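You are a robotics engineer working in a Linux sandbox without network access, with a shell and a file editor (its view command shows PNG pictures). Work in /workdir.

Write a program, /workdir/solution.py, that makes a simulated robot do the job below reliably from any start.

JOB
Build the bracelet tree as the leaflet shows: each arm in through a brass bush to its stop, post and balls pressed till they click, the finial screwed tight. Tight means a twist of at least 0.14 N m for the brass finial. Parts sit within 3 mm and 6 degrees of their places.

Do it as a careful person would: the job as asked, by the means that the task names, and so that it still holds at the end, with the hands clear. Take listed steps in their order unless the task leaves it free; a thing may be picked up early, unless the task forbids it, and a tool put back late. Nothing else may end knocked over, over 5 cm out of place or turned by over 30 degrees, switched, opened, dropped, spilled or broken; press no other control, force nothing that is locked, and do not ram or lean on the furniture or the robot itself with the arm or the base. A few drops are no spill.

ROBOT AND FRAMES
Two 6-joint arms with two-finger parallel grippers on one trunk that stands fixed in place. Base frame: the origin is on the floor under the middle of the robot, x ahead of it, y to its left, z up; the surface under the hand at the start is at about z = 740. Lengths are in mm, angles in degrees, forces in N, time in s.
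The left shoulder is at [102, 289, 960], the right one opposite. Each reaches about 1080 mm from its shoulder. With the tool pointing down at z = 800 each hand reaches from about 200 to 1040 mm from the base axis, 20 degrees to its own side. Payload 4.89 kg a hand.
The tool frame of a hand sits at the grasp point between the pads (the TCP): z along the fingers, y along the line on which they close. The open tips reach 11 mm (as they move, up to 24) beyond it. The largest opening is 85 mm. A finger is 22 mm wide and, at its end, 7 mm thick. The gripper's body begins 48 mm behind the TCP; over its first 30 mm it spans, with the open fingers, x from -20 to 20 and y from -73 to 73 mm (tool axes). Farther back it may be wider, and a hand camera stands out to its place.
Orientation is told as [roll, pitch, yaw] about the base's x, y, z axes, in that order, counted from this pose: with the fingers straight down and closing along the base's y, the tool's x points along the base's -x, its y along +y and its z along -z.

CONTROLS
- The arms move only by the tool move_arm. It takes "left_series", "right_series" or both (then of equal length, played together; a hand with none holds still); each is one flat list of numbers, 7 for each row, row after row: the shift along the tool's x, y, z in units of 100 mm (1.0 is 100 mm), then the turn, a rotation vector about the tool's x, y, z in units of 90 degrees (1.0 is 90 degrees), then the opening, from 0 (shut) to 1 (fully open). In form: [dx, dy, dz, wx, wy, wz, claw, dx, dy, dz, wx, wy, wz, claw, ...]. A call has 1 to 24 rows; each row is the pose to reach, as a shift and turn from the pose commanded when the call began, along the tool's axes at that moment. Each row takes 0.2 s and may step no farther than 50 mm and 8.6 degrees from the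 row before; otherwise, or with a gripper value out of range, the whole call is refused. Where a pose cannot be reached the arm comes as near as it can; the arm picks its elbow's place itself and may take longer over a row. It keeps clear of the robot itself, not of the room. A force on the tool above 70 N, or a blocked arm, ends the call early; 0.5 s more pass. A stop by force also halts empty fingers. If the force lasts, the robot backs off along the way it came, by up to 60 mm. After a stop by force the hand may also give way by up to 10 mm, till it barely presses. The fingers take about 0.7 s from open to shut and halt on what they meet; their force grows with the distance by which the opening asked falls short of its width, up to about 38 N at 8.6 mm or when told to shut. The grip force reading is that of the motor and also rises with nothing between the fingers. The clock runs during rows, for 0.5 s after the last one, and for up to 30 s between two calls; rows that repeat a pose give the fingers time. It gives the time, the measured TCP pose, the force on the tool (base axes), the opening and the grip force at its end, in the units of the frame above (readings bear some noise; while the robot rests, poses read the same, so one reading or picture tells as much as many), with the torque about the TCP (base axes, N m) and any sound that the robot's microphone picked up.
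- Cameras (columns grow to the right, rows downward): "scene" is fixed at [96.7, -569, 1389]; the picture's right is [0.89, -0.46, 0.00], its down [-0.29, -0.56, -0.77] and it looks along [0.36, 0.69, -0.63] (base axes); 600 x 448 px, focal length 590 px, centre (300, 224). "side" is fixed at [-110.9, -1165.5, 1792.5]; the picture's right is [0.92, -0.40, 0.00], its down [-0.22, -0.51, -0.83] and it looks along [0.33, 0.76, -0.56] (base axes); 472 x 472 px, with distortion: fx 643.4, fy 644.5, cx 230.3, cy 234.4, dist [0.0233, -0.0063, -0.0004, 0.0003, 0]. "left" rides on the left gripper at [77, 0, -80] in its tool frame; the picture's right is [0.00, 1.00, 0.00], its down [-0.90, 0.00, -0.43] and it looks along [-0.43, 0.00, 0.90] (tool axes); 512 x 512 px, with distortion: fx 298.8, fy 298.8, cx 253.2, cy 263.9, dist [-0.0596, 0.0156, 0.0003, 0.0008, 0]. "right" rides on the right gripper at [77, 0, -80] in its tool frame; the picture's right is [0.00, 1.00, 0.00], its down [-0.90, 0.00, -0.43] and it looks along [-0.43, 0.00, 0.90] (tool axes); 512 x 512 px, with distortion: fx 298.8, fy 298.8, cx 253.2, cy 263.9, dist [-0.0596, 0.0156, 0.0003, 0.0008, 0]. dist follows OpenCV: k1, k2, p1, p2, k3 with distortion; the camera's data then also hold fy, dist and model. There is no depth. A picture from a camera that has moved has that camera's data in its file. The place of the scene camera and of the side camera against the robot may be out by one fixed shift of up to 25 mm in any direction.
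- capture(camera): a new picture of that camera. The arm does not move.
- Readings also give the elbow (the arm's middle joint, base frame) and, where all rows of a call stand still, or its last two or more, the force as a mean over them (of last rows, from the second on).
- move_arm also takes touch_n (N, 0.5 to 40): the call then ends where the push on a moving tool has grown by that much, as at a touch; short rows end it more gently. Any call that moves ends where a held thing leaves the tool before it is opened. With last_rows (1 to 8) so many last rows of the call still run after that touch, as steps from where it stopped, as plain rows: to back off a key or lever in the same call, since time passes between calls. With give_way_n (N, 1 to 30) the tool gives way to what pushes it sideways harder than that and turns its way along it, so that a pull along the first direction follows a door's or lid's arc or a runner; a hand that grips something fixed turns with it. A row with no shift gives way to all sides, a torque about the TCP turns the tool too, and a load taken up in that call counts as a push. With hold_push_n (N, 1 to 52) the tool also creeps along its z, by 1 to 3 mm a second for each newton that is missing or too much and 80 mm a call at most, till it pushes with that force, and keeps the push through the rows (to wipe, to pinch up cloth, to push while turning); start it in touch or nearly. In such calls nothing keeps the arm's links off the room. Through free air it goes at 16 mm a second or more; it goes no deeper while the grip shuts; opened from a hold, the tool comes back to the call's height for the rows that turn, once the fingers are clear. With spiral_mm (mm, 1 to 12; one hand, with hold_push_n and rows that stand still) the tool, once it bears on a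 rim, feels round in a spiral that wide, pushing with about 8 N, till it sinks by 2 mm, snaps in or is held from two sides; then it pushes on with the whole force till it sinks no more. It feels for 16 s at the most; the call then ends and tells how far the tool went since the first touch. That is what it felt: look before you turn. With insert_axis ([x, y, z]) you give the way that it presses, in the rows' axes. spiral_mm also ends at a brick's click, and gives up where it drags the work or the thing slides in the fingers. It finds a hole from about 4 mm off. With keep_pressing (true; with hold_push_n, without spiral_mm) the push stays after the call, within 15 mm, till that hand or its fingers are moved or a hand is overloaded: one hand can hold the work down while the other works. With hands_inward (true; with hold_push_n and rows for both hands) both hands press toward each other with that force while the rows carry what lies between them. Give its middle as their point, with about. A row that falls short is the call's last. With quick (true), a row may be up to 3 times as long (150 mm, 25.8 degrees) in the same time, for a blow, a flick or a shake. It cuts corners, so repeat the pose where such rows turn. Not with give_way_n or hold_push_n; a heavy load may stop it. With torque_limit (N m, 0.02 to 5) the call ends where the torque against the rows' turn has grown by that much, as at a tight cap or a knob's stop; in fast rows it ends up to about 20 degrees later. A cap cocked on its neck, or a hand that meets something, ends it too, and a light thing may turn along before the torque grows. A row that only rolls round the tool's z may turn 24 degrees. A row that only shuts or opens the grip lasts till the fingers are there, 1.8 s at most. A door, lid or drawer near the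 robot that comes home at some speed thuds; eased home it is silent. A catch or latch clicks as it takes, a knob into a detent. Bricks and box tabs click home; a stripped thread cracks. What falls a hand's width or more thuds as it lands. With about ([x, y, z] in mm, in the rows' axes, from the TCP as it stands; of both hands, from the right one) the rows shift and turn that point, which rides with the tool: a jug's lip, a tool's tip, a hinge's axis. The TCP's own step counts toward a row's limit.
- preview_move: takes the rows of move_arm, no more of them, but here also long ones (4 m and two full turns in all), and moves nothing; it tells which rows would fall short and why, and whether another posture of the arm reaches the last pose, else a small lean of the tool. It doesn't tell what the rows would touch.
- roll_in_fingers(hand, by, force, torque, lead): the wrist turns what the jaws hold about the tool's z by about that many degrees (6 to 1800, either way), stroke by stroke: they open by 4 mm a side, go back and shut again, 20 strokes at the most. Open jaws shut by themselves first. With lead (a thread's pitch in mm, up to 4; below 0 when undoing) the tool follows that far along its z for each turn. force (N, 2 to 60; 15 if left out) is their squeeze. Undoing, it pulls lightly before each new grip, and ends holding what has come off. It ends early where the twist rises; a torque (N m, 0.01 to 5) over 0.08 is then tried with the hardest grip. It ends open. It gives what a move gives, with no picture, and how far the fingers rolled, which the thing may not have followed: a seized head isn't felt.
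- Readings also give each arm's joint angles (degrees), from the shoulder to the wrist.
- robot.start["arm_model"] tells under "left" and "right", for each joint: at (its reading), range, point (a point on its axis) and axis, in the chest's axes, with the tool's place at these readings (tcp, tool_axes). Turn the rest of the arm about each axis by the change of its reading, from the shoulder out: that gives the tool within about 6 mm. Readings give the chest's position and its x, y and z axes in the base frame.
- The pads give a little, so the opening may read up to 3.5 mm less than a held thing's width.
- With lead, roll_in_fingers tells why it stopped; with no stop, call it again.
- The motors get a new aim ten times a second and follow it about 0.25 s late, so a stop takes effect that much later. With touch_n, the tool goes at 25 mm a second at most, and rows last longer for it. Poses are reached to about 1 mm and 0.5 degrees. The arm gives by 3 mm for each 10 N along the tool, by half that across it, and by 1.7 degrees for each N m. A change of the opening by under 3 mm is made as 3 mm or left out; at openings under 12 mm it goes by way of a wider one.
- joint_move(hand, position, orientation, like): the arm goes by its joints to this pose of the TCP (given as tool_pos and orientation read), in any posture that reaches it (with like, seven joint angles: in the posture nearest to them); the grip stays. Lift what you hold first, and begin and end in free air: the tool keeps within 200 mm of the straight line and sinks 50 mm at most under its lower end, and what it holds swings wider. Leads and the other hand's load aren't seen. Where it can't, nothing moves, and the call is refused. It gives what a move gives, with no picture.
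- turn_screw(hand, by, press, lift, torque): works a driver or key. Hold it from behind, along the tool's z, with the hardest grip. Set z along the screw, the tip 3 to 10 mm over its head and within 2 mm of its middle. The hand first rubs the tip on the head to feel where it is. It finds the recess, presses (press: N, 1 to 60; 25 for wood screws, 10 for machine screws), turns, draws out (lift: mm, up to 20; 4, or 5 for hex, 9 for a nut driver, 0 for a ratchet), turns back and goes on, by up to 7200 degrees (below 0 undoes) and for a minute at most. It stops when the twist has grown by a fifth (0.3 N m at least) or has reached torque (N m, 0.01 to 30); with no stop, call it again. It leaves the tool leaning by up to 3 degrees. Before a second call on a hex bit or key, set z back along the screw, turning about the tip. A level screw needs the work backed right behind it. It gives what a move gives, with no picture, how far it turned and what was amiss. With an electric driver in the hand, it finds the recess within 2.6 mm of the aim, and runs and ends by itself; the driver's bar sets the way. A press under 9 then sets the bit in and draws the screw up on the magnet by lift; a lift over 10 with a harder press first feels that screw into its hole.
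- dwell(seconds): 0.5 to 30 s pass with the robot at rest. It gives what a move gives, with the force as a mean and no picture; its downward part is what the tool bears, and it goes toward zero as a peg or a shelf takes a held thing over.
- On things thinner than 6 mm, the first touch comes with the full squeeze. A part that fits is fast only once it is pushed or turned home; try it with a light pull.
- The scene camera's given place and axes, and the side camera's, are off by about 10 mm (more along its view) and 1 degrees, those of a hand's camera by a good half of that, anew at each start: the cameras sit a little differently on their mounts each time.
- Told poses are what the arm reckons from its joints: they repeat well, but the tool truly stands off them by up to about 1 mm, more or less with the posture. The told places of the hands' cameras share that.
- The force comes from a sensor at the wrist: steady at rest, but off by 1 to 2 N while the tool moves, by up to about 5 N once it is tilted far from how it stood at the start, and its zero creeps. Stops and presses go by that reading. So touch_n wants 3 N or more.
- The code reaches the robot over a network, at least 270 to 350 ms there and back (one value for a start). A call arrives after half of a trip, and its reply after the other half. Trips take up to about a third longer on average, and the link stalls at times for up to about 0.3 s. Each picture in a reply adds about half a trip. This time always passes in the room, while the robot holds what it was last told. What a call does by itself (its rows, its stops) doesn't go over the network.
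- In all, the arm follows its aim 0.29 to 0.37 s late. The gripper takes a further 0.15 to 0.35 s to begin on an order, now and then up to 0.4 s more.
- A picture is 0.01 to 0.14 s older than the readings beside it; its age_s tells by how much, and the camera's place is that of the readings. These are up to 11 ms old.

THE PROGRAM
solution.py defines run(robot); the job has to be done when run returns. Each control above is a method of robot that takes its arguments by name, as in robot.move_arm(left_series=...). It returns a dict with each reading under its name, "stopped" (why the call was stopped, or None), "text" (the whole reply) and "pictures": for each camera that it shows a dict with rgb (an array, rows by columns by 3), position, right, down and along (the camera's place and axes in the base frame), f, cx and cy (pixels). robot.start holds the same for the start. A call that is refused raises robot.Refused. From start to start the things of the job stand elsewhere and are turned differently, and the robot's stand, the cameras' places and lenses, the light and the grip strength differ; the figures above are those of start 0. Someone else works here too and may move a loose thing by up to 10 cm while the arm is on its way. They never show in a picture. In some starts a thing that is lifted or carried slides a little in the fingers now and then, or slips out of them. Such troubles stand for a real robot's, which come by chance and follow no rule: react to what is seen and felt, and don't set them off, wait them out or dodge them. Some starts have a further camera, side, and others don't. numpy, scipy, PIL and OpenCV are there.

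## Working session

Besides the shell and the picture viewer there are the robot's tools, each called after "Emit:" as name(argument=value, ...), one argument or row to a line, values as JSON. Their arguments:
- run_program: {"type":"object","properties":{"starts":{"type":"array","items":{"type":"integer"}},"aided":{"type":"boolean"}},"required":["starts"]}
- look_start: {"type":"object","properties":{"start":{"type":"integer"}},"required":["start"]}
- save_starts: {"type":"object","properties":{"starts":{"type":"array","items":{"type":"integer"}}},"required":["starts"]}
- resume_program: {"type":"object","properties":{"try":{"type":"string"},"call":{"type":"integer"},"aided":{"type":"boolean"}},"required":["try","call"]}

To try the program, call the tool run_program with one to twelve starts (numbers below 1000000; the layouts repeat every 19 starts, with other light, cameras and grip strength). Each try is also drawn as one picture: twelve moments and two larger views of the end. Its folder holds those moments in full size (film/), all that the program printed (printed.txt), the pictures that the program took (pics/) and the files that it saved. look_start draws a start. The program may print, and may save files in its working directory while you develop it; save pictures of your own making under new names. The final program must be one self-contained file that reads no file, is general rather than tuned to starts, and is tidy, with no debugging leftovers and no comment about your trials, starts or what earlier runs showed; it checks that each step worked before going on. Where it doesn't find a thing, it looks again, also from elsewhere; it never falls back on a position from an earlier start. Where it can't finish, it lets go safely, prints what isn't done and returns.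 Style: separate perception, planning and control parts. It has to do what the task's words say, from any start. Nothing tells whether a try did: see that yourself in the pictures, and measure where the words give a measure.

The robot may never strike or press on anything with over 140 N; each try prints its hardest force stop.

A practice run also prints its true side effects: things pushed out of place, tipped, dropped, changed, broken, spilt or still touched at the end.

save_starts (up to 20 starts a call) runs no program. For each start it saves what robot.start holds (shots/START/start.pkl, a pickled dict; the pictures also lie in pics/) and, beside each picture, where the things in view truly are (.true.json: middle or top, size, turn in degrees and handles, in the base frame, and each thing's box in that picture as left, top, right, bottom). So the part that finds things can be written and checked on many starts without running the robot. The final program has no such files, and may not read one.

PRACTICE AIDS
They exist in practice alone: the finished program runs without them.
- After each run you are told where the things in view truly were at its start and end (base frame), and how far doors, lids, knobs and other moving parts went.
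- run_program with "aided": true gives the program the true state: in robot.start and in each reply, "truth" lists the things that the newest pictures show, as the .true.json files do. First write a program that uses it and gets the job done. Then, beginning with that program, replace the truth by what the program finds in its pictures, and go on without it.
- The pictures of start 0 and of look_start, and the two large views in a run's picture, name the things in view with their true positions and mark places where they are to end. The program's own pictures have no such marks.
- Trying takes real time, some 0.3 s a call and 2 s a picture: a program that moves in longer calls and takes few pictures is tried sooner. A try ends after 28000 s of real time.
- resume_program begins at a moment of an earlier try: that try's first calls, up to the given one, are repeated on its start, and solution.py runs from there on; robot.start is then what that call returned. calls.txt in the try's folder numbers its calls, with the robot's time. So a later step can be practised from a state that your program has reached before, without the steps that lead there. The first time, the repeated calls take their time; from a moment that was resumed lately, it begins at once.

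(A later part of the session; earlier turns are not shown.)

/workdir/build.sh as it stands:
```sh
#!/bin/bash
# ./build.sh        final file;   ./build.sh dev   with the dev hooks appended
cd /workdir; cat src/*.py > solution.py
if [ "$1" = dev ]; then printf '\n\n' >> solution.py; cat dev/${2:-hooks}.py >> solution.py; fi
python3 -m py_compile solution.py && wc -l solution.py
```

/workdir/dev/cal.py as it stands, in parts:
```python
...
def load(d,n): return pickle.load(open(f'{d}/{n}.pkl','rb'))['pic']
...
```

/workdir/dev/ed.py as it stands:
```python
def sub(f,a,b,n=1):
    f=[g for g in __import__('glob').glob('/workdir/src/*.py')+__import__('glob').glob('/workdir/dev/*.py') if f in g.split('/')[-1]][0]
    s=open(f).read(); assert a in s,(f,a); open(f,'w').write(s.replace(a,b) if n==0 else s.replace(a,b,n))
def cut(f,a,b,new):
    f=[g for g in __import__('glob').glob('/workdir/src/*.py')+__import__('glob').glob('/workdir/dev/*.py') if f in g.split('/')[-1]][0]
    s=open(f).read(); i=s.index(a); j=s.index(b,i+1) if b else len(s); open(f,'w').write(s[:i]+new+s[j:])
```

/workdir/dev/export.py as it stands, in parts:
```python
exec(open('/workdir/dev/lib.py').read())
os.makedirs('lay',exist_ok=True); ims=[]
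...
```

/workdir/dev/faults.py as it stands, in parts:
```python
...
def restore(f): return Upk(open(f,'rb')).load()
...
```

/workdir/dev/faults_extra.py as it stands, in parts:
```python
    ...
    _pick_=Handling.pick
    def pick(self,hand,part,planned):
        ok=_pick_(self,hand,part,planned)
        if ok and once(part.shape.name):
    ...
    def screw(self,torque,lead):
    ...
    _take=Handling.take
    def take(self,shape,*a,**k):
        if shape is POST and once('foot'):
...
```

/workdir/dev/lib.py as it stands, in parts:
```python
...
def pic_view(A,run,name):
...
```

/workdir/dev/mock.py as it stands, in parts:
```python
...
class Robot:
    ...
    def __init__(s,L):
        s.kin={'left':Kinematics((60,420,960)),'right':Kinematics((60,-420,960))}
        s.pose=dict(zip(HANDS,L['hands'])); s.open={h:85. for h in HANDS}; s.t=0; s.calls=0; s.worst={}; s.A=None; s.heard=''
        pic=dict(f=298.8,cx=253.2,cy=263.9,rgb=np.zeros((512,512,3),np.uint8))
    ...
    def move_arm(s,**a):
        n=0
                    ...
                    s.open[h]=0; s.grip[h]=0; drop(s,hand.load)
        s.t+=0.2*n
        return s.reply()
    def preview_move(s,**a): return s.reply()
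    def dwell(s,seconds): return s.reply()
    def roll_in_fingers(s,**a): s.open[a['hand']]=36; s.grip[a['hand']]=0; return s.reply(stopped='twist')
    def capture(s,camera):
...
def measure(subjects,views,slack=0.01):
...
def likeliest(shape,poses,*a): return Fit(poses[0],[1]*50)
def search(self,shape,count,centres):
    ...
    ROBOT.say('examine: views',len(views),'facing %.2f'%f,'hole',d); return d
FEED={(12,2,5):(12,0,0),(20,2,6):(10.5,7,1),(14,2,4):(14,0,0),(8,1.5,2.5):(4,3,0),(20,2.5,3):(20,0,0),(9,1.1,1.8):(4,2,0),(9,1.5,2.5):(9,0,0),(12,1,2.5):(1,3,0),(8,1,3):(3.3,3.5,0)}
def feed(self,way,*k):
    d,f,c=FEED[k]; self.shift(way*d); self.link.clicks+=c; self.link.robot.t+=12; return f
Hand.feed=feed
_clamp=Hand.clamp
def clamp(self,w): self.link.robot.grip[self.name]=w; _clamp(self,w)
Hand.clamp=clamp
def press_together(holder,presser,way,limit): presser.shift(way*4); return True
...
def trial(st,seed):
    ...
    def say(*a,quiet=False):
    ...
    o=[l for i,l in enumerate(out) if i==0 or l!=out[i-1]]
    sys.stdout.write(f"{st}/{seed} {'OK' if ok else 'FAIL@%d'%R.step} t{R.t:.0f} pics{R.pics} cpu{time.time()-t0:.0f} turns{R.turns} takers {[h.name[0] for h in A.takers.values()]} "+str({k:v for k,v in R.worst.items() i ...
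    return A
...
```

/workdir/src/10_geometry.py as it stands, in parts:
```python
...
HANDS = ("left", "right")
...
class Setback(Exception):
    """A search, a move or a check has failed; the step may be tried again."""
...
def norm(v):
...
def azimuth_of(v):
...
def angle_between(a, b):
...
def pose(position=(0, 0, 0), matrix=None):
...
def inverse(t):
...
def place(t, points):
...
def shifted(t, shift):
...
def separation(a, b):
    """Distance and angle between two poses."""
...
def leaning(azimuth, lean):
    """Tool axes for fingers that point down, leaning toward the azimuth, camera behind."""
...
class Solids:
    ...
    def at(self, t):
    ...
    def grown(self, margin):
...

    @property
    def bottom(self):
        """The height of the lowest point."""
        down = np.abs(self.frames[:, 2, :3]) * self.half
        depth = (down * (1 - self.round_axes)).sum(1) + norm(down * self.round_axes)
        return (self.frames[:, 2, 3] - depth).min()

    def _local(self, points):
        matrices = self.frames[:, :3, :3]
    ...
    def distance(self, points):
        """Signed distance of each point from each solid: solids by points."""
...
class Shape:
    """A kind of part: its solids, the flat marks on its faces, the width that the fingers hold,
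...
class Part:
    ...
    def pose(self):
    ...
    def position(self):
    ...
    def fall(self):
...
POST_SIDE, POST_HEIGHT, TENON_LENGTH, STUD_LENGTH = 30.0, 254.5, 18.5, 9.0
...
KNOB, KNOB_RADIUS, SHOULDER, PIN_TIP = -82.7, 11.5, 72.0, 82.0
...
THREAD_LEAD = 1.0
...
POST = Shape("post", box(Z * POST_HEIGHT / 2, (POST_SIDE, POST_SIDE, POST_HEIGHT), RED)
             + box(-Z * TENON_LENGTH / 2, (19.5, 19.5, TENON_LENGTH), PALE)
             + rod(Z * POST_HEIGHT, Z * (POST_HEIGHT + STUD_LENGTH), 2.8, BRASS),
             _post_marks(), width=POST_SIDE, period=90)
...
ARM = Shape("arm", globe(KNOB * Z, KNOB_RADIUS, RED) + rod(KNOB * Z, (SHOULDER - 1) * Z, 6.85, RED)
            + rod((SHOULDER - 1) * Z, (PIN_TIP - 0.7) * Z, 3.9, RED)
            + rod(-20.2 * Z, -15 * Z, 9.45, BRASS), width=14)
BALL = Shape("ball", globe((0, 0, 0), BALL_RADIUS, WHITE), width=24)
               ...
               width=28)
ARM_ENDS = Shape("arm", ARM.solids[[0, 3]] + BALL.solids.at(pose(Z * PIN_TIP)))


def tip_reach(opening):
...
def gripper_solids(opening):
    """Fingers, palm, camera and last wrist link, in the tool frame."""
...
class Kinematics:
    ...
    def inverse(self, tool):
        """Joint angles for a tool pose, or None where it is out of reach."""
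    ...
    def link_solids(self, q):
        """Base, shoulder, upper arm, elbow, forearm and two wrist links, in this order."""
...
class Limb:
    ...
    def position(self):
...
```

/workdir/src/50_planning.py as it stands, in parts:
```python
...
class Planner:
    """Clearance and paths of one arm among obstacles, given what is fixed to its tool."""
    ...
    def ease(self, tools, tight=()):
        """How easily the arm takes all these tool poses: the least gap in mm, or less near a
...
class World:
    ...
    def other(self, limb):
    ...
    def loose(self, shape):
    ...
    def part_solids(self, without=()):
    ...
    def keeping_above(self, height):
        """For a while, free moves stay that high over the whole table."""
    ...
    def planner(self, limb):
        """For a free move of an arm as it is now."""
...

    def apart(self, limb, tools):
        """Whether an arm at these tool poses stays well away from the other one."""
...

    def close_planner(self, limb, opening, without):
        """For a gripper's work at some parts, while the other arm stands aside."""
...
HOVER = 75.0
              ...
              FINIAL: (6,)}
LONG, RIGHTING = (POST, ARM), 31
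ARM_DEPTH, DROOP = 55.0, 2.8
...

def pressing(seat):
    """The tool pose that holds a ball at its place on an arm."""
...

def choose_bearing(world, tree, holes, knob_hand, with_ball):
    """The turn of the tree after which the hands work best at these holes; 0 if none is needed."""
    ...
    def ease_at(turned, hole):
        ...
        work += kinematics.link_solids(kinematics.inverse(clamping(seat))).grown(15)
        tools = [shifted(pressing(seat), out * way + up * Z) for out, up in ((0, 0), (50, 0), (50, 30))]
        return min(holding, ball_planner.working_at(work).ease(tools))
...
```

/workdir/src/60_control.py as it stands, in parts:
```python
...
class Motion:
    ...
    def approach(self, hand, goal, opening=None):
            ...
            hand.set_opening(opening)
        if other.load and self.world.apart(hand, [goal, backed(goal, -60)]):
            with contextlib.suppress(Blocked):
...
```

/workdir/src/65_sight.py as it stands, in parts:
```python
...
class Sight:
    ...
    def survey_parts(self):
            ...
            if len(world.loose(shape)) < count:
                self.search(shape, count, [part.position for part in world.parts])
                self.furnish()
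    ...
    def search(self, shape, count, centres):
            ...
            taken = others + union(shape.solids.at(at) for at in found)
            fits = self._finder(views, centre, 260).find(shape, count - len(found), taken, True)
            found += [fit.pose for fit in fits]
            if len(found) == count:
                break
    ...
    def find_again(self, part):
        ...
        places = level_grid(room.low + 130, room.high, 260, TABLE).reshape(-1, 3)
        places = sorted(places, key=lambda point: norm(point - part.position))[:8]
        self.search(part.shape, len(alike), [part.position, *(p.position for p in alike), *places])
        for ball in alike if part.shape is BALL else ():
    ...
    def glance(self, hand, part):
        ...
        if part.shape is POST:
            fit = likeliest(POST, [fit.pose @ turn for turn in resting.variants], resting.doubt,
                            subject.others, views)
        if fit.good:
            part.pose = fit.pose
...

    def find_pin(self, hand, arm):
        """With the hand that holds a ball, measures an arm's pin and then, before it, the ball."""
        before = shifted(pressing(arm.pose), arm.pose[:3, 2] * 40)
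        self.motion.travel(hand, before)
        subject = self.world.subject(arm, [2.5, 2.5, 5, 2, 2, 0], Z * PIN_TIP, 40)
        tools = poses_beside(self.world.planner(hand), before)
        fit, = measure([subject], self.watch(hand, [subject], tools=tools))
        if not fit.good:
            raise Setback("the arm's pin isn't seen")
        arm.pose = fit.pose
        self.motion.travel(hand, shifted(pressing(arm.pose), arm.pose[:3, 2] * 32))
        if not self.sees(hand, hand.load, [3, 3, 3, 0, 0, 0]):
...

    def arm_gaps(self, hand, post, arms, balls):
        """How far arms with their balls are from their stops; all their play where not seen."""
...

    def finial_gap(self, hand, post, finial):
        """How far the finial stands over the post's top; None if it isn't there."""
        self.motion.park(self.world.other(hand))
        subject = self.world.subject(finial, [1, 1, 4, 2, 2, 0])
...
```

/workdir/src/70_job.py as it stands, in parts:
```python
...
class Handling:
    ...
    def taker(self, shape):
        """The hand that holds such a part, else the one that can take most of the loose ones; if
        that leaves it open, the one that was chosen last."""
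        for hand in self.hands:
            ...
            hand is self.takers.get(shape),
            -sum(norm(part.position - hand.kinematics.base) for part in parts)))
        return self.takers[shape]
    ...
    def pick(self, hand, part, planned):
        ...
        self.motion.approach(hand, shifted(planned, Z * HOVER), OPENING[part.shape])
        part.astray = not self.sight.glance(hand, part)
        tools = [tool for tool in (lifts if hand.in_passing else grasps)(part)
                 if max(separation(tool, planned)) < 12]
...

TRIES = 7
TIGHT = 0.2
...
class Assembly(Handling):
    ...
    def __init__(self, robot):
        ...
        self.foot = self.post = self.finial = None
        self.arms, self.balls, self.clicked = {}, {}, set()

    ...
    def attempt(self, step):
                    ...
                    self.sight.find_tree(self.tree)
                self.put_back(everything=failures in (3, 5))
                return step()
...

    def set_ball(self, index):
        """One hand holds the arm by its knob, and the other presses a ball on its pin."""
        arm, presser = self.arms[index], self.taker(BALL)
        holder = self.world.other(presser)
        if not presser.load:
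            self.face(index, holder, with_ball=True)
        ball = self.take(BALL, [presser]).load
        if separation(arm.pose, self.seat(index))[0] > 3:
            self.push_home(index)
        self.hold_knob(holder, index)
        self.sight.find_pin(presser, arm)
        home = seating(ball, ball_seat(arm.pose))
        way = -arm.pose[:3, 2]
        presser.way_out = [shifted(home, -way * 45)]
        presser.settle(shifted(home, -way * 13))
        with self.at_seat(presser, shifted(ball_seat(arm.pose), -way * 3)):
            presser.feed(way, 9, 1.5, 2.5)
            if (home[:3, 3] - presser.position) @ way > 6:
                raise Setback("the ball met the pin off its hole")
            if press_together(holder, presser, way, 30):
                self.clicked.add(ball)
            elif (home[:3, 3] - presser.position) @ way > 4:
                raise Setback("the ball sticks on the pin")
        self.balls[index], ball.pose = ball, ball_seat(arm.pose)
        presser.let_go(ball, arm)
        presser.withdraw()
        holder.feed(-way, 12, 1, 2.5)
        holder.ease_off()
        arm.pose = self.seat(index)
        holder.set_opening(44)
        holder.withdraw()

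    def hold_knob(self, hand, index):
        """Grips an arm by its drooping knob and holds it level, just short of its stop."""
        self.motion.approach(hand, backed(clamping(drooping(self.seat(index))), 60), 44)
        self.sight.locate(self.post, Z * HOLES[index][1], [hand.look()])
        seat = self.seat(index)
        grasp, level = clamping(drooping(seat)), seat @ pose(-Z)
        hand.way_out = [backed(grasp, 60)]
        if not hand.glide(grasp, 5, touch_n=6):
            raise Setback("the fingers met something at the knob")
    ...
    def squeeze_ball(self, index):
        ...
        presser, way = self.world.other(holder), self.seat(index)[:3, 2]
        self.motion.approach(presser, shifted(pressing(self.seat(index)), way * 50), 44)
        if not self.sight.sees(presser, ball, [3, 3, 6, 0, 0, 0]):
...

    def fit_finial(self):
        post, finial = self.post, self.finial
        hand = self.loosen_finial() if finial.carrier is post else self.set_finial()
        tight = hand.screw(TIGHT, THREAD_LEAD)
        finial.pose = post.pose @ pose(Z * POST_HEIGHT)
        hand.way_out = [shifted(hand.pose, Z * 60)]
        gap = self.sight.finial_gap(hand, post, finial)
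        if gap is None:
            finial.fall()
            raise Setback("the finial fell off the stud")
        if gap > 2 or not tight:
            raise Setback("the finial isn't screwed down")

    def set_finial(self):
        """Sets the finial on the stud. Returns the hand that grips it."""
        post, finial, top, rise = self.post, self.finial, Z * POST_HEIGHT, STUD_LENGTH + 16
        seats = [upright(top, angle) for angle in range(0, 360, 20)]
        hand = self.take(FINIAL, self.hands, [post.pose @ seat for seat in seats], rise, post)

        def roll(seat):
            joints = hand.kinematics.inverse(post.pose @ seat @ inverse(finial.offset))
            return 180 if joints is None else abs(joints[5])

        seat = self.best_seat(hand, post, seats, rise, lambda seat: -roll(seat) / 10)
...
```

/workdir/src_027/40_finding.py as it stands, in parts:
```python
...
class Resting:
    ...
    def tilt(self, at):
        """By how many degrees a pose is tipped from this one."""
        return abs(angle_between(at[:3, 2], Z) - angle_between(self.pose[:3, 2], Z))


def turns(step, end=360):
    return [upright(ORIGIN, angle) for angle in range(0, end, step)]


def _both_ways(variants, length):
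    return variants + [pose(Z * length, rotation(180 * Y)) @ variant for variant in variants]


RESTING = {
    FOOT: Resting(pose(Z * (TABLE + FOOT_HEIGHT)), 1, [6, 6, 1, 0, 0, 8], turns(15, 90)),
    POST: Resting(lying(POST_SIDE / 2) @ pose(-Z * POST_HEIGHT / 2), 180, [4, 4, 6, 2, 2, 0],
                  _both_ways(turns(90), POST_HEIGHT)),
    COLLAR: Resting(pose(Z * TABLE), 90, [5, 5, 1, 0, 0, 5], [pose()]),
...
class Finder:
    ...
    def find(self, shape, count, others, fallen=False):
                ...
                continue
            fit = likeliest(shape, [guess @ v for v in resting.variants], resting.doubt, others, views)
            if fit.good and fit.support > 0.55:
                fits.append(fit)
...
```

```bash
cd /workdir; cat > /tmp/e.py <<'EOF'
exec(open('/workdir/dev/ed.py').read())
sub('10_geo','''    @property
    def solids(self):
        return self.shape.solids.at(self.pose)
''','''    @property
    def middle(self):
        return place(self.pose, self.shape.middle)

    @property
    def solids(self):
        return self.shape.solids.at(self.pose)
''')
sub('10_geo','''ARM_ENDS = Shape("arm", ARM.solids[[0, 3]] + BALL.solids.at(pose(Z * PIN_TIP)))
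''','''ARM_ENDS = Shape("arm", ARM.solids[[0, 3]] + BALL.solids.at(pose(Z * PIN_TIP)))
LONG = (POST, ARM)
''')
sub('50_plan','LONG, RIGHTING = (POST, ARM), 31','RIGHTING = 31')
sub('40_find','''        return abs(angle_between(at[:3, 2], Z) - angle_between(self.pose[:3, 2], Z))
''','''        return abs(angle_between(at[:3, 2], Z) - angle_between(self.pose[:3, 2], Z))

    def fit(self, shape, guess, others, views):
        """The likeliest way in which the shape rests near a guess. A long one is also tried
        shifted lengthwise, as its outline tells little about that."""
        def around(poses):
            return likeliest(shape, [at @ variant for at in poses for variant in self.variants],
                             self.doubt, others, views)

        fit = around([guess])
        if shape in LONG and 0.4 < fit.support < 0.95:
            again = around([fit.pose @ pose(Z * shift) for shift in range(-28, 29, 14)])
            return max(fit, again, key=lambda fit: fit.evidence)
        return fit
''')
sub('40_find','''            fit = likeliest(shape, [guess @ v for v in resting.variants], resting.doubt, others, views)
''','''            fit = resting.fit(shape, guess, others, views)
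''')
sub('65_sig','''            fit = likeliest(POST, [fit.pose @ turn for turn in resting.variants], resting.doubt,
                            subject.others, views)
''','''            fit = resting.fit(POST, fit.pose, subject.others, views)
''')
sub('65_sig','''            fits = self._finder(views, centre, 260).find(shape, count - len(found), taken, True)
            found += [fit.pose for fit in fits]
''','''            finder = self._finder(views, centre, 250 + norm(shape.solids.half).max())
            found += [fit.pose for fit in finder.find(shape, count - len(found), taken, True)
                      if world.furniture.distance(place(fit.pose, [shape.middle])).min() > 0]
''')
sub('65_sig','''norm(point - part.position))[:8]
        self.search(part.shape, len(alike), [part.position, *(p.position for p in alike), *places])''','''norm(point - part.middle))[:8]
        self.search(part.shape, len(alike), [part.middle, *(p.middle for p in alike), *places])''')
sub('65_sig','[part.position for part in world.parts])','[part.middle for part in world.parts])')
cut('65_sig','    def find_pin','    def arm_gaps','''    def find_pin(self, hand, arm):
        """Measures an arm's pin with the hand that is to press the ball on it."""
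        self._clear_view(hand)
        subject = self.world.subject(arm, [2.5, 2.5, 5, 2, 2, 0], Z * PIN_TIP, 40)
        tools = poses_beside(self.world.planner(hand), pressing(arm.pose, 40))
        fit, = measure([subject], self.watch(hand, [subject], tools=tools))
        if not fit.good:
            raise Setback("the arm's pin isn't seen")
        arm.pose = fit.pose

''')
cut('50_plan','def pressing','def choose_bearing','''def pressing(seat, gap):
    """The tool pose that holds a ball that far before its place on an arm."""
    return (pose(place(seat, Z * (PIN_TIP + gap)), leaning(azimuth_of(-seat[:3, 2]), 45))
            @ pose(-BALL_IN_TOOL))


''')
sub('50_plan','[shifted(pressing(seat), out * way + up * Z) for out, up in ((0, 0), (50, 0), (50, 30))]','[shifted(pressing(seat, gap), up * Z) for gap, up in ((0, 0), (50, 0), (50, 30))]')
sub('70_job','shifted(pressing(self.seat(index)), way * 50)','pressing(self.seat(index), 50)')
cut('50_plan','    def apart','    def close_planner','''    def apart(self, limb, tools, others_tool):
        """Whether an arm at these tool poses stays well away from the other one at its own."""
        kinematics = self.other(limb).kinematics
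        solids = (kinematics.link_solids(kinematics.inverse(others_tool))
                  + gripper_solids(44).at(others_tool))
        return Planner(limb, gripper_solids(85), solids.grown(30)).ease(tools) > 10

''')
sub('60_con','self.world.apart(hand, [goal, backed(goal, -60)])','self.world.apart(hand, [goal, backed(goal, -60)], other.pose)')
cut('70_job','    def take(self','        part.astray = not self.sight.glance','''    def choose(self, errand):
        """A part that the errand can be done with, and the hand and tool pose that grasp it. Where
        none lies well, one is first laid down in a better way."""
        for _ in range(6):
            parts = self.sight.loose(errand.shape)
            choice = errand.grasp(parts)
            if choice:
                return choice
            part, hand, planned = errand.lift(parts)
            if self.pick(hand, part, planned, in_passing=True):
                self.put_down(hand, errand)
        raise Setback(f"the {errand.shape.name} doesn't come to lie well")

    def take(self, shape, hands, seats=(), rise=0.0, target=None):
        """Has a part of that shape in one of the hands, which it returns."""
        for hand in hands:
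            if hand.load and hand.load.shape is shape:
                return hand
        for _ in range(3):
            part, hand, planned = self.choose(Errand(self.world, shape, hands, seats, rise, target))
            if self.pick(hand, part, planned):
                return hand
        raise Setback(f"the {shape.name} isn't where it is looked for")

    def pick(self, hand, part, planned, in_passing=False):
        """Looks at a part from above its planned grasp and lifts it. False if it has moved."""
        hand.in_passing = in_passing
        self.motion.approach(hand, shifted(planned, Z * HOVER), OPENING[part.shape])
''')
sub('70_job','(lifts if hand.in_passing else grasps)','(lifts if in_passing else grasps)')
sub('70_job','TRIES = 7','TRIES = 9')
sub('70_job','failures in (3, 5)','failures in (3, 5, 7)')
cut('70_job','    def set_ball','    def hold_knob','''    def set_ball(self, index):
        """One hand holds the arm by its knob, and the other presses a ball on its pin. The ball is
        fetched last, if the holding arm leaves room for that."""
        arm, presser = self.arms[index], self.taker(BALL)
        holder, ball, grasp = self.world.other(presser), presser.load, None
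        if not ball:
            self.face(index, holder, with_ball=True)
            ball, _, grasp = self.choose(Errand(self.world, BALL, [presser]))
            if not self.world.apart(presser, [grasp, shifted(grasp, Z * HOVER)],
                                    clamping(self.seat(index))):
                ball = self.take(BALL, [presser]).load
        if separation(arm.pose, self.seat(index))[0] > 3:
            self.push_home(index)
        self.hold_knob(holder, index)
        self.sight.find_pin(presser, arm)
        if not presser.load and not self.pick(presser, ball, grasp):
            raise Setback("the ball isn't where it is looked for")
        self.bring_ball(presser, arm)
        self.press_ball(holder, presser, arm)
        self.balls[index], ball.pose = ball, ball_seat(arm.pose)
        presser.let_go(ball, arm)
        presser.withdraw()
        holder.feed(arm.pose[:3, 2], 12, 1, 2.5)
        holder.ease_off()
        arm.pose = self.seat(index)
        holder.set_opening(44)
        holder.withdraw()

    def bring_ball(self, hand, arm):
        """Takes the held ball before an arm's pin and measures it there. It crosses the table low,
        since a ball that falls from high up rolls out of reach."""
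        below = pressing(arm.pose, 60)
        if below[2, 3] > hand.position[2] + 35:
            with contextlib.suppress(Blocked):
                self.motion.travel(hand, shifted(below, Z * (hand.position[2] - below[2, 3])))
        self.motion.travel(hand, pressing(arm.pose, 32))
        if not self.sight.sees(hand, hand.load, [3, 3, 3, 0, 0, 0]):
            raise Setback("the ball isn't seen in the hand")

    def press_ball(self, holder, presser, arm):
        ball, seat, way = presser.load, ball_seat(arm.pose), -arm.pose[:3, 2]
        home, held_at = seating(ball, seat), holder.position

        def gap():
            return (home[:3, 3] - presser.position + holder.position - held_at) @ way

        presser.way_out = [shifted(home, -way * 45)]
        presser.settle(shifted(home, -way * 13))
        with self.at_seat(presser, shifted(seat, -way * 3)):
            presser.feed(way, 9, 1.5, 2.5)
            if gap() > 6:
                presser.feed(way, 6, 1.2, 3.5)
            if gap() > 6:
                raise Setback("the ball met the pin off its hole")
            if press_together(holder, presser, way, 30):
                self.clicked.add(ball)
            elif gap() > 4:
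                raise Setback("the ball sticks on the pin")

''')
cut('70_job','    def fit_finial','    def set_finial','''    def fit_finial(self):
        post, finial = self.post, self.finial
        if finial not in self.clicked:
            self.screw_finial(self.loosen_finial() if finial.carrier is post else self.set_finial())
        gap = self.sight.finial_gap(post, finial)
        if gap is None or gap > 2:
            self.clicked.discard(finial)
        if gap is None:
            finial.fall()
            raise Setback("the finial fell off the stud")
        if finial not in self.clicked:
            raise Setback("the finial isn't screwed down")

    def screw_finial(self, hand):
        """The last twist may turn the tree on the table, so it is then found anew."""
        self.post.astray = True
        if hand.screw(TIGHT, THREAD_LEAD):
            self.clicked.add(self.finial)
        self.finial.pose = self.post.pose @ pose(Z * POST_HEIGHT)
        hand.way_out = [shifted(hand.pose, Z * 90)]
        self.sight.find_tree(self.tree)

''')
sub('70_job','self.clicked','self.fastened',0)
sub('65_sig','''    def finial_gap(self, hand, post, finial):
        """How far the finial stands over the post's top; None if it isn't there."""
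''','''    def finial_gap(self, post, finial):
        """How far the finial stands over the post's top; None if it isn't there."""
        hand = self._nearest_hand(post.position)
''')
sub('mock','(8,1,3):(3.3,3.5,0)}','(8,1,3):(3.3,3.5,0)}\ndef find_tree(self,tree):\n    for h in self.world.limbs: self.motion.park(h)\n    with self.world.keeping_above(POST_HEIGHT+70): v=self._overhead(self._nearest_hand(tree[0].position),tree[0].position)\n    if len(v)<2: ROBOT.say("find_tree views",len(v))\n    tree[0].astray=False\nSight.find_tree=find_tree')
sub('mock',"        s.t+=0.2*n\n","        s.t+=0.2*n\n        for h in HANDS:\n            hand=s.A.hands[HANDS.index(h)]\n            if h+'_series' in a and hand.load and hand.load.shape is BALL and not hand.way_out: s.carry+=[(hand.load.offset[:3,3]@p[2,:3]+p[2,3]-752) for p in P]\n")
sub('mock',"s.A=None;","s.A=None; s.carry=[];")
sub('mock',"turns{R.turns} ","turns{R.turns} carry{np.histogram(R.carry,[-9,100,150,200,999])[0]} ")
EOF
python3 /tmp/e.py; export OMP_NUM_THREADS=1
cat > /tmp/t.py <<'EOF'
exec(open('/workdir/dev/lib.py').read())
R='runs/028_start21'; A,k,n=restore(R+'/ck_02_102.pkl'); W=A.world; others=W.part_solids([A.post])
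for names,c in ((['146_right','149_right','152_right'],A.post.middle),(['146_right','149_right','152_right'],A.post.position),(['158_left','162_left','167_left'],np.array([340,100,740.]))):
    V=[pic_view(A,R,n) for n in names]; t=time.time()
    for f in A.sight._finder(V,c,379).find(POST,1,others,True): print(round(f.support,2),f.count,place(f.pose,POST.middle),f.pose[:3,2],time.time()-t)
S,V,F,_=restore(R+'/fit_0172_002_post.pkl'); f=RESTING[POST].fit(POST,F[0].pose,others,V); print(round(f.support,2),f.count,place(f.pose,POST.middle),f.pose[:3,2])
EOF
python3 /tmp/t.py; (timeout 560 python3 dev/mock.py "range(0,19,3)" "[0]" > /tmp/m1.txt &  timeout 560 python3 dev/mock.py "range(1,19,3)" "[0]" > /tmp/m2.txt; wait); grep -hv "laid arm" /tmp/m1.txt /tmp/m2.txt | cut -c1-200
```

```text
0.94 990 [ 411.02 -174.19  754.39] [ 0.99  0.17 -0.  ] 6.134445905685425
0.94 990 [ 411.02 -174.19  754.39] [ 0.99  0.17 -0.  ] 5.963822841644287
0.89 1028 [ 411.09 -174.28  756.02] [ 0.99  0.17 -0.  ] 6.570772647857666
0.98 309 [ 411.36 -175.07  755.68] [ 0.99  0.17 -0.  ]
0/0 OK t1593 pics74 cpu45 turns[-15, -90, -12, 90] carry[137   9   4   7] takers ['l', 'r'] {}
3/0 OK t1517 pics73 cpu44 turns[-21, -90, 90] carry[140   9   4   5] takers ['l', 'r'] {'room': (1, 3, 'take/pick')}
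6/0 OK t1591 pics73 cpu49 turns[-70, -90, 90] carry[115  19   4   5] takers ['l', 'r'] {}
9/0 OK t1568 pics74 cpu48 turns[-81, -81, -90, 90] carry[129  18   5   7] takers ['l', 'r'] {}
12/0 OK t1485 pics73 cpu41 turns[-116, -90, 90] carry[121  15   4   5] takers ['l', 'r'] {}
15/0 OK t1684 pics78 cpu60 turns[-22, -90, 6, 24] carry[146  25  13  13] takers ['l', 'r'] {}
18/0 OK t1581 pics74 cpu56 turns[-6, -90, 6, 90] carry[140  12   6   5] takers ['l', 'r'] {}
1/0 OK t1767 pics75 cpu50 turns[92, -90, -85, -85, 90] carry[ 32  28  36 213] takers ['l', 'l'] {}
4/0 OK t1571 pics73 cpu50 turns[-124, -90, 90] carry[115  15   4   5] takers ['l', 'r'] {}
7/0 OK t1508 pics73 cpu38 turns[-36, -90, 90] carry[134  24  10   7] takers ['l', 'r'] {}
10/0 OK t1592 pics73 cpu47 turns[-15, -90, 90] carry[118  28   9   6] takers ['l', 'r'] {}
13/0 OK t1551 pics74 cpu59 turns[-66, -66, -90, 90] carry[112  25   4   5] takers ['l', 'r'] {}
16/0 OK t1641 pics74 cpu55 turns[-17, -90, 90] carry[135  18   6   7] takers ['l', 'r'] {}
```

```bash
cd /workdir; python3 dev/plan.py 1 15 2 5; export OMP_NUM_THREADS=1; (timeout 560 python3 dev/mock.py "[2,5,8]" "[0]" > /tmp/m1.txt &  timeout 560 python3 dev/mock.py "[11,14,17]" "[0]" > /tmp/m2.txt; wait); grep -hv "laid arm" /tmp/m1.txt /tmp/m2.txt | cut -c1-200
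```

```text
2/0 OK t1566 pics74 cpu52 turns[-126, -90, 90] carry[108  28  10   5] takers ['l', 'r'] {}
5/0 OK t1619 pics74 cpu44 turns[-91, -90, 84] carry[138  17   5   7] takers ['l', 'r'] {}
8/0 OK t1555 pics73 cpu52 turns[-17, -90, 96] carry[128  13   4   5] takers ['l', 'r'] {}
11/0 OK t1619 pics75 cpu61 turns[-35, -90, 90] carry[102  35   4   5] takers ['l', 'r'] {}
14/0 OK t1542 pics73 cpu51 turns[-56, -90, 90] carry[128  22   4   5] takers ['l', 'r'] {}
17/0 OK t1612 pics76 cpu59 turns[-66, -90, 96] carry[118  19   4   5] takers ['l', 'r'] {}Traceback (most recent call last):
  File "/workdir/dev/plan.py", line 6, in <module>
    for st in sts:
              ^^^
TypeError: 'int' object is not iterable
```

View /workdir/v/a.png

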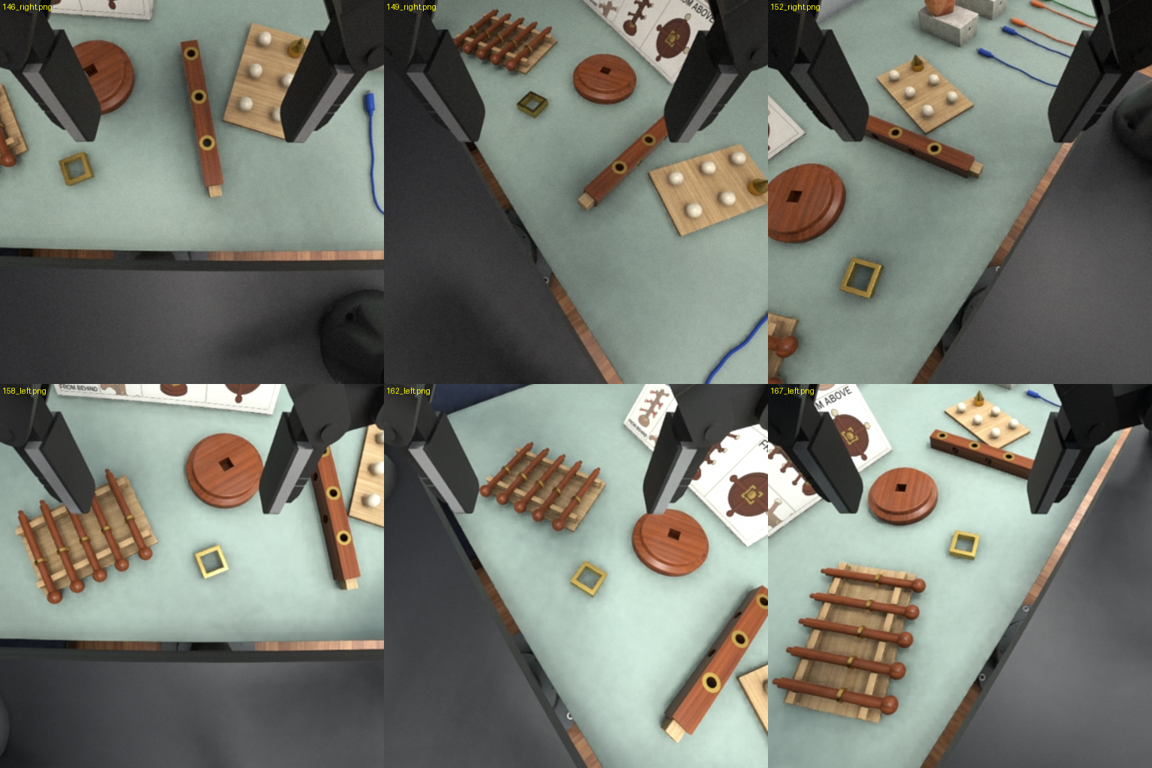

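```bash
cd /workdir; python3 dev/plan.py "[1,15]"; python3 - <<'EOF'
import pickle,numpy as np
for l in (1,15):
    L=pickle.load(open(f'/workdir/lay/{l}.pkl','rb')); print(l,L['low'].round(),L['high'].round(),L['leaflet'][:3,3].round(),[(n,p[:2,3].round().tolist()) for n,p in L['parts']])
EOF
```

```text
1 [  385. -1100.] [1100.  950.] [899. 267. 874.] [('foot', [637.0, 401.0]), ('post', [531.0, 161.0]), ('arm', [517.0, 718.0]), ('arm', [590.0, 567.0]), ('arm', [571.0, 606.0]), ('arm', [535.0, 681.0]), ('arm', [554.0, 643.0]), ('collar', [458.0, 381.0]), ('finial', [569.0, -34.0]), ('ball', [570.0, 28.0]), ('ball', [439.0, 32.0]), ('ball', [505.0, 30.0]), ('ball', [437.0, -28.0]), ('ball', [502.0, -30.0])]
15 [  185. -1085.] [900. 645.] [708. -61. 874.] [('foot', [321.0, 29.0]), ('post', [228.0, -109.0]), ('arm', [348.0, 331.0]), ('arm', [326.0, 295.0]), ('arm', [282.0, 224.0]), ('arm', [371.0, 366.0]), ('arm', [305.0, 261.0]), ('collar', [549.0, -24.0]), ('finial', [369.0, -301.0]), ('ball', [381.0, -243.0]), ('ball', [318.0, -229.0]), ('ball', [254.0, -216.0]), ('ball', [305.0, -288.0]), ('ball', [242.0, -275.0])]
```

```bash
cd /workdir; cat > /tmp/e.py <<'EOF'
exec(open('/workdir/dev/ed.py').read())
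sub('70_job','''            -sum(norm(part.position - hand.kinematics.base) for part in parts)))''','''            hand.kinematics.side * sum(part.position[1] - self.sight.centre[1] for part in parts)))''')
sub('70_job','''that leaves it open, the one that was chosen last."""''','''that leaves it open, the one that was chosen last, or that on whose side they lie."""''')
EOF
python3 /tmp/e.py; export OMP_NUM_THREADS=1; (timeout 560 python3 dev/mock.py "[1,0,5]" "[0]" > /tmp/m1.txt &  timeout 560 python3 dev/mock.py "[1,15]" "[1,2]" > /tmp/m2.txt; wait); grep -hv "laid arm" /tmp/m1.txt /tmp/m2.txt | cut -c1-200
```

```text
1/0 OK t1674 pics73 cpu54 turns[92, -90, 90] carry[152   8   5   9] takers ['l', 'r'] {}
0/0 OK t1593 pics74 cpu50 turns[-15, -90, -12, 90] carry[137   9   4   7] takers ['l', 'r'] {}
5/0 OK t1619 pics74 cpu44 turns[-91, -90, 84] carry[138  17   5   7] takers ['l', 'r'] {}
1/1 OK t2103 pics110 cpu66 turns[92, -90, 90] carry[226  27   8   7] takers ['l', 'r'] {}
   [5] DROP arm [640.2 548.  751.5] tilt 0
   [5] setback: the arm slipped out of the left hand insert_arm/line_up
   [12] DROP ball [670.  274.9 752. ] tilt 120
   [12] setback: the ball slipped out of the right hand set_ball/bring_ball
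   [12] examine: views 6 facing 0.99 hole [-0.8  0.2  0.5]
   [13] laid ball by right [ 645. -105.  752.] tilt 120
   [13] examine: views 6 facing 0.97 hole [0.8 0.2 0.5]
   [13] laid ball by left [465.  120.  755.3] tilt 20
   [13] examine: views 6 facing -0.62 hole [ 0.  0. -1.]
15/1 OK t2003 pics93 cpu69 turns[79, 79, -90, 6, 24] carry[148  17  13  18] takers ['l', 'r'] {'room': (2, 3, 'take/pick')}
   [2] DROP post [199.7 -40.1 755. ] tilt 0
   [2] setback: the post slipped out of the right hand set_post/line_up
   [2] laid post by right [ 555.  -116.7  755. ] tilt 0
   [3] DROP collar [540.2 -70.9 740. ] tilt 0
   [3] setback: the collar slipped out of the right hand fit_collar/line_up
   [5] DROP arm [397.8 124.4 751.5] tilt 0
   [5] setback: the arm slipped out of the left hand insert_arm/line_up
1/2 OK t2259 pics118 cpu63 turns[92, -90, 90] carry[206   8   5   6] takers ['l', 'r'] {}
   [2] DROP post [504.3 344.8 755. ] tilt 0
   [2] setback: the post slipped out of the left hand set_post/line_up
   [2] laid post by left [431.7 255.  755. ] tilt 0
   [4] DROP arm [598.1 516.9 751.5] tilt 0
   [4] setback: the arm slipped out of the left hand insert_arm/line_up
   [13] DROP ball [575.6 210.6 752. ] tilt 90
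   [13] setback: the ball slipped out of the right hand set_ball/bring_ball
   [13] examine: views 6 facing 0.79 hole [ 0.9  0.5 -0. ]
   [13] laid ball by left [465.  120.  754.9] tilt 20
   [13] examine: views 6 facing -0.62 hole [ 0.  0. -1.]
   [15] DROP finial [545.6 -79.7 758.3] tilt 120
   [15] setback: the finial slipped out of the left hand set_finial/line_up
   [15] laid finial by right [ 636.5 -113.5  754.2] tilt 90
   [15] laid finial by left [465.  120.  748.5] tilt 0
15/2 OK t2190 pics115 cpu88 turns[-112, -90, 6, 24] carry[173  20  10  34] takers ['l', 'r'] {}
   [2] DROP post [486.2 -56.5 755. ] tilt 0
   [2] setback: the post slipped out of the right hand set_post/line_up
   [3] DROP collar [393.6  15.4 762.8] tilt 90
   [3] setback: the collar slipped out of the right hand fit_collar/line_up
   [3] laid collar by left [466.  166.  745.2] tilt 10
   [4] DROP arm [389.4 416.6 751.5] tilt 0
   [4] setback: the arm slipped out of the left hand insert_arm/line_up
   [9] DROP ball [ 302.8 -155.8  752. ] tilt 0
   [9] setback: the ball slipped out of the right hand set_ball/bring_ball
   [9] examine: views 6 facing -0.62 hole [ 0.  0. -1.]
   [15] DROP finial [ 340.6 -359.   758.3] tilt 120
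   [15] setback: the finial slipped out of the left hand set_finial/line_up
   [15] laid finial by right [ 555.  -100.9  748.8] tilt 20
```

```bash
cd /workdir; sed -i "s/^SETS=.*/SETS={40:'A'}/" dev/faults_extra.py; sed -i "s/def pick(self,hand,part,planned):/def pick(self,hand,part,planned,in_passing=False):/; s/ok=_pick_(self,hand,part,planned)/ok=_pick_(self,hand,part,planned,in_passing)/" dev/faults_extra.py; cat dev/hooks.py dev/faults_extra.py > dev/faults.py; ./build.sh dev faults
export OMP_NUM_THREADS=1; rm -rf /tmp/mk; mkdir -p /tmp/mk; nohup sh -c 'MODE=move nice python3 dev/mock.py "range(19)" "[1,2]" > /tmp/mk/move.txt 2>&1' >/dev/null 2>&1 &
```

```text
2957 solution.py
```

Emit:
run_program(
  starts=[40,26,27,28],
  aided=true,
)

```text
start 40: the program ran to its end; ended at 3128 s after 1605 calls; force stops 0; side effects: none; picture: runs/029_start40/film.png
truly, at the start (base frame, mm): weighted tree foot middle [486.0, 17.0, 755.0], turned 121.0 degrees; square collar middle [318.0, 41.0, 748.0], turned 22.0 degrees; cross arm middle [325.0, 337.0, 765.0], turned -64.0 degrees; cross arm middle [343.0, 300.0, 765.0], turned -64.0 degrees; cross arm middle [362.0, 262.0, 765.0], turned -64.0 degrees; cross arm middle [380.0, 225.0, 765.0], turned -64.0 degrees; cross arm middle [399.0, 186.0, 765.0], turned -64.0 degrees; tree post middle [403.0, -163.0, 755.0], turned -87.0 degrees; end ball middle [431.0, -250.0, 758.0], turned -107.0 degrees; end ball middle [414.0, -308.0, 758.0], turned -107.0 degrees; end ball middle [493.0, -269.0, 758.0], turned -107.0 degrees; end ball middle [476.0, -326.0, 758.0], turned -107.0 degrees; end ball middle [556.0, -288.0, 758.0], turned -107.0 degrees; brass finial middle [538.0, -345.0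, 765.0], turned -107.0 degrees; leaflet middle [722.0, 122.0, 873.0], turned -96.0 degrees; salt lamp middle [574.0, -511.0, 835.0], turned -90.0 degrees
truly, at the end (base frame, mm): weighted tree foot middle [486.0, 13.0, 755.0], turned 78.0 degrees; square collar middle [486.0, 13.0, 778.0], turned 78.0 degrees; cross arm middle [481.0, 14.0, 959.0], turned -102.0 degrees; cross arm middle [481.0, 14.0, 879.0], turned -102.0 degrees; cross arm middle [488.0, 20.0, 999.0], turned 168.0 degrees; cross arm middle [488.0, 19.0, 919.0], turned 168.0 degrees; cross arm middle [488.0, 19.0, 839.0], turned -12.0 degrees; tree post middle [486.0, 13.0, 893.0], turned -102.0 degrees; end ball middle [470.0, -67.0, 999.0], turned 168.0 degrees; end ball middle [469.0, -68.0, 839.0], turned -12.0 degrees; end ball middle [568.0, -4.0, 879.0], turned 78.0 degrees; end ball middle [469.0, -68.0, 919.0], turned -12.0 degrees; end ball middle [567.0, -4.0, 959.0], turned -102.0 degrees; brass finial middle [486.0, 13.0, 1042.0], turned -65.0 degrees; blue lead middle [311.0, -540.0, 743.0]; blue plug middle [444.0, -598.0, 747.0], turned -90.0 degrees
[124] setback: the post slipped (injected)
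[208] setback: the collar slipped (injected)
[318] setback: the arm slipped (injected)
[741] setback: the ball slipped (injected)
[1515] setback: the finial slipped (injected)
calls 1605 sim 3127.7 real 4017 cpu 146

start 26: the program ran to its end; ended at 2229 s after 1107 calls; force stops 0; side effects: none; picture: runs/029_start26/film.png
truly, at the start (base frame, mm): weighted tree foot middle [328.0, 72.0, 755.0], turned -57.0 degrees; square collar middle [488.0, 117.0, 748.0], turned 39.0 degrees; cross arm middle [417.0, 401.0, 765.0], turned -97.0 degrees; cross arm middle [412.0, 360.0, 765.0], turned -97.0 degrees; cross arm middle [407.0, 318.0, 765.0], turned -97.0 degrees; cross arm middle [402.0, 278.0, 765.0], turned -97.0 degrees; cross arm middle [397.0, 235.0, 765.0], turned -97.0 degrees; tree post middle [363.0, -99.0, 755.0], turned -94.0 degrees; end ball middle [421.0, -198.0, 758.0], turned -96.0 degrees; end ball middle [415.0, -257.0, 758.0], turned -96.0 degrees; end ball middle [486.0, -204.0, 758.0], turned -96.0 degrees; end ball middle [480.0, -264.0, 758.0], turned -96.0 degrees; end ball middle [550.0, -210.0, 758.0], turned -96.0 degrees; brass finial middle [544.0, -270.0, 765.0], turned -96.0 degrees; knob board middle [483.0, -234.0, 747.0], turned -96.0 degrees; leaflet middle [738.0, 118.0, 873.0], turned -97.0 degrees
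truly, at the end (base frame, mm): weighted tree foot middle [327.0, 73.0, 755.0], turned -103.0 degrees; square collar middle [327.0, 73.0, 778.0], turned -13.0 degrees; cross arm middle [321.0, 75.0, 959.0], turned -103.0 degrees; cross arm middle [321.0, 75.0, 879.0], turned -103.0 degrees; cross arm middle [328.0, 79.0, 999.0], turned 167.0 degrees; cross arm middle [328.0, 79.0, 919.0], turned 167.0 degrees; cross arm middle [328.0, 79.0, 839.0], turned 167.0 degrees; tree post middle [327.0, 73.0, 893.0], turned -103.0 degrees; end ball middle [408.0, 55.0, 879.0], turned 77.0 degrees; end ball middle [309.0, -7.0, 839.0], turned -13.0 degrees; end ball middle [408.0, 55.0, 959.0], turned 77.0 degrees; end ball middle [309.0, -8.0, 999.0], turned -13.0 degrees; end ball middle [308.0, -7.0, 919.0], turned 164.0 degrees; brass finial middle [327.0, 73.0, 1042.0], turned -57.0 degrees; blue lead middle [311.0, -540.0, 743.0]; blue plug middle [444.0, -598.0, 747.0], turned -90.0 degrees
[527] setback: the arm met the rim of its bush
calls 1107 sim 2228.7 real 3108 cpu 88

start 27: the program ran to its end; ended at 2293 s after 1136 calls; force stops 0; side effects: none; picture: runs/029_start27/film.png
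truly, at the start (base frame, mm): weighted tree foot middle [454.0, -10.0, 755.0], turned 11.0 degrees; square collar middle [313.0, -364.0, 748.0], turned 110.0 degrees; cross arm middle [494.0, 301.0, 765.0], turned -84.0 degrees; cross arm middle [498.0, 259.0, 765.0], turned -84.0 degrees; cross arm middle [502.0, 217.0, 765.0], turned -84.0 degrees; cross arm middle [506.0, 177.0, 765.0], turned -84.0 degrees; cross arm middle [510.0, 133.0, 765.0], turned -84.0 degrees; tree post middle [426.0, -164.0, 755.0], turned -82.0 degrees; end ball middle [401.0, -311.0, 758.0], turned -68.0 degrees; end ball middle [424.0, -366.0, 758.0], turned -68.0 degrees; end ball middle [462.0, -286.0, 758.0], turned -68.0 degrees; end ball middle [484.0, -342.0, 758.0], turned -68.0 degrees; end ball middle [522.0, -262.0, 758.0], turned -68.0 degrees; brass finial middle [545.0, -317.0, 765.0], turned -68.0 degrees; arm rest board middle [508.0, 218.0, 752.0], turned -84.0 degrees; leaflet middle [762.0, 100.0, 873.0], turned -94.0 degrees
truly, at the end (base frame, mm): weighted tree foot middle [453.0, -11.0, 755.0], turned -3.0 degrees; square collar middle [453.0, -11.0, 778.0], turned -3.0 degrees; cross arm middle [447.0, -11.0, 959.0], turned -93.0 degrees; cross arm middle [446.0, -11.0, 879.0], turned -93.0 degrees; cross arm middle [453.0, -5.0, 999.0], turned 177.0 degrees; cross arm middle [453.0, -5.0, 919.0], turned 177.0 degrees; cross arm middle [454.0, -5.0, 839.0], turned 177.0 degrees; tree post middle [453.0, -11.0, 893.0], turned -93.0 degrees; end ball middle [449.0, -94.0, 839.0], turned -3.0 degrees; end ball middle [448.0, -94.0, 999.0], turned -3.0 degrees; end ball middle [536.0, -16.0, 959.0], turned 87.0 degrees; end ball middle [448.0, -94.0,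 919.0], turned -3.0 degrees; end ball middle [535.0, -16.0, 879.0], turned 87.0 degrees; brass finial middle [453.0, -11.0, 1042.0], turned -20.0 degrees; blue lead middle [311.0, -590.0, 743.0]; blue plug middle [444.0, -532.0, 747.0], turned -90.0 degrees
[1004] setback: the tree isn't found
[1019] setback: the tree isn't found
[1034] setback: the tree isn't found
[1047] setback: the tree isn't found
[1066] setback: the tree isn't found
[1081] setback: the tree isn't found
[1098] setback: the tree isn't found
[1117] setback: the tree isn't found
[1130] setback: the tree isn't found
[1130] FAILED at 15 finial screwed tight
calls 1136 sim 2292.7 real 3073 cpu 81

start 28: the program ran to its end; ended at 3334 s after 1840 calls; force stops 0; side effects: none; picture: runs/029_start28/film.png
truly, at the start (base frame, mm): weighted tree foot middle [459.0, 75.0, 755.0], turned 156.0 degrees; square collar middle [267.0, -11.0, 748.0], turned 79.0 degrees; cross arm middle [412.0, 449.0, 765.0], turned -87.0 degrees; cross arm middle [414.0, 407.0, 765.0], turned -87.0 degrees; cross arm middle [417.0, 365.0, 765.0], turned -87.0 degrees; cross arm middle [419.0, 324.0, 765.0], turned -87.0 degrees; cross arm middle [421.0, 281.0, 765.0], turned -87.0 degrees; tree post middle [434.0, -93.0, 755.0], turned -92.0 degrees; end ball middle [312.0, -195.0, 758.0], turned -97.0 degrees; end ball middle [304.0, -255.0, 758.0], turned -97.0 degrees; end ball middle [376.0, -203.0, 758.0], turned -97.0 degrees; end ball middle [369.0, -262.0, 758.0], turned -97.0 degrees; end ball middle [441.0, -211.0, 758.0], turned -97.0 degrees; brass finial middle [433.0, -270.0, 765.0], turned -97.0 degrees; arm rest board middle [423.0, 366.0, 752.0], turned -87.0 degrees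; leaflet middle [758.0, 43.0, 873.0], turned -86.0 degrees
truly, at the end (base frame, mm): weighted tree foot middle [461.0, 74.0, 755.0], turned 89.0 degrees; square collar middle [461.0, 74.0, 778.0], turned 0.0 degrees; cross arm middle [468.0, 74.0, 959.0], turned 90.0 degrees; cross arm middle [468.0, 74.0, 879.0], turned 90.0 degrees; cross arm middle [462.0, 64.0, 999.0], turned 0.0 degrees; cross arm middle [461.0, 67.0, 919.0], turned 0.0 degrees; cross arm middle [461.0, 68.0, 839.0], turned 0.0 degrees; tree post middle [461.0, 74.0, 893.0], turned 90.0 degrees; end ball middle [379.0, 74.0, 959.0], turned -90.0 degrees; end ball middle [461.0, 156.0, 919.0], turned 180.0 degrees; end ball middle [379.0, 74.0, 879.0], turned -90.0 degrees; end ball middle [461.0, 157.0, 839.0], turned 180.0 degrees; end ball middle [461.0, 153.0, 999.0], turned 0.0 degrees; brass finial middle [433.0, -271.0, 765.0], turned -97.0 degrees; blue lead middle [311.0, -540.0, 743.0]; blue plug middle [444.0, -598.0, 747.0], turned -90.0 degrees
[110] setback: the right hand shut on 0 mm instead of 30
[692] setback: the ball slipped out of the right hand
[1124] setback: the fingers met something above the ball
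[1165] setback: the fingers met something above the ball
[1387] setback: the ball slipped out of the left hand
[1499] setback: the ball slipped out of the left hand
[1796] setback: the hands can't reach the tree from any side
[1800] setback: the hands can't reach the tree from any side
[1804] setback: the hands can't reach the tree from any side
[1808] setback: the hands can't reach the tree from any side
[1814] setback: the hands can't reach the tree from any side
[1818] setback: the hands can't reach the tree from any side
[1824] setback: the hands can't reach the tree from any side
[1828] setback: the hands can't reach the tree from any side
[1836] setback: the hands can't reach the tree from any side
[1836] FAILED at 14 arms checked at their stops
calls 1840 sim 3333.7 real 4022 cpu 151
```

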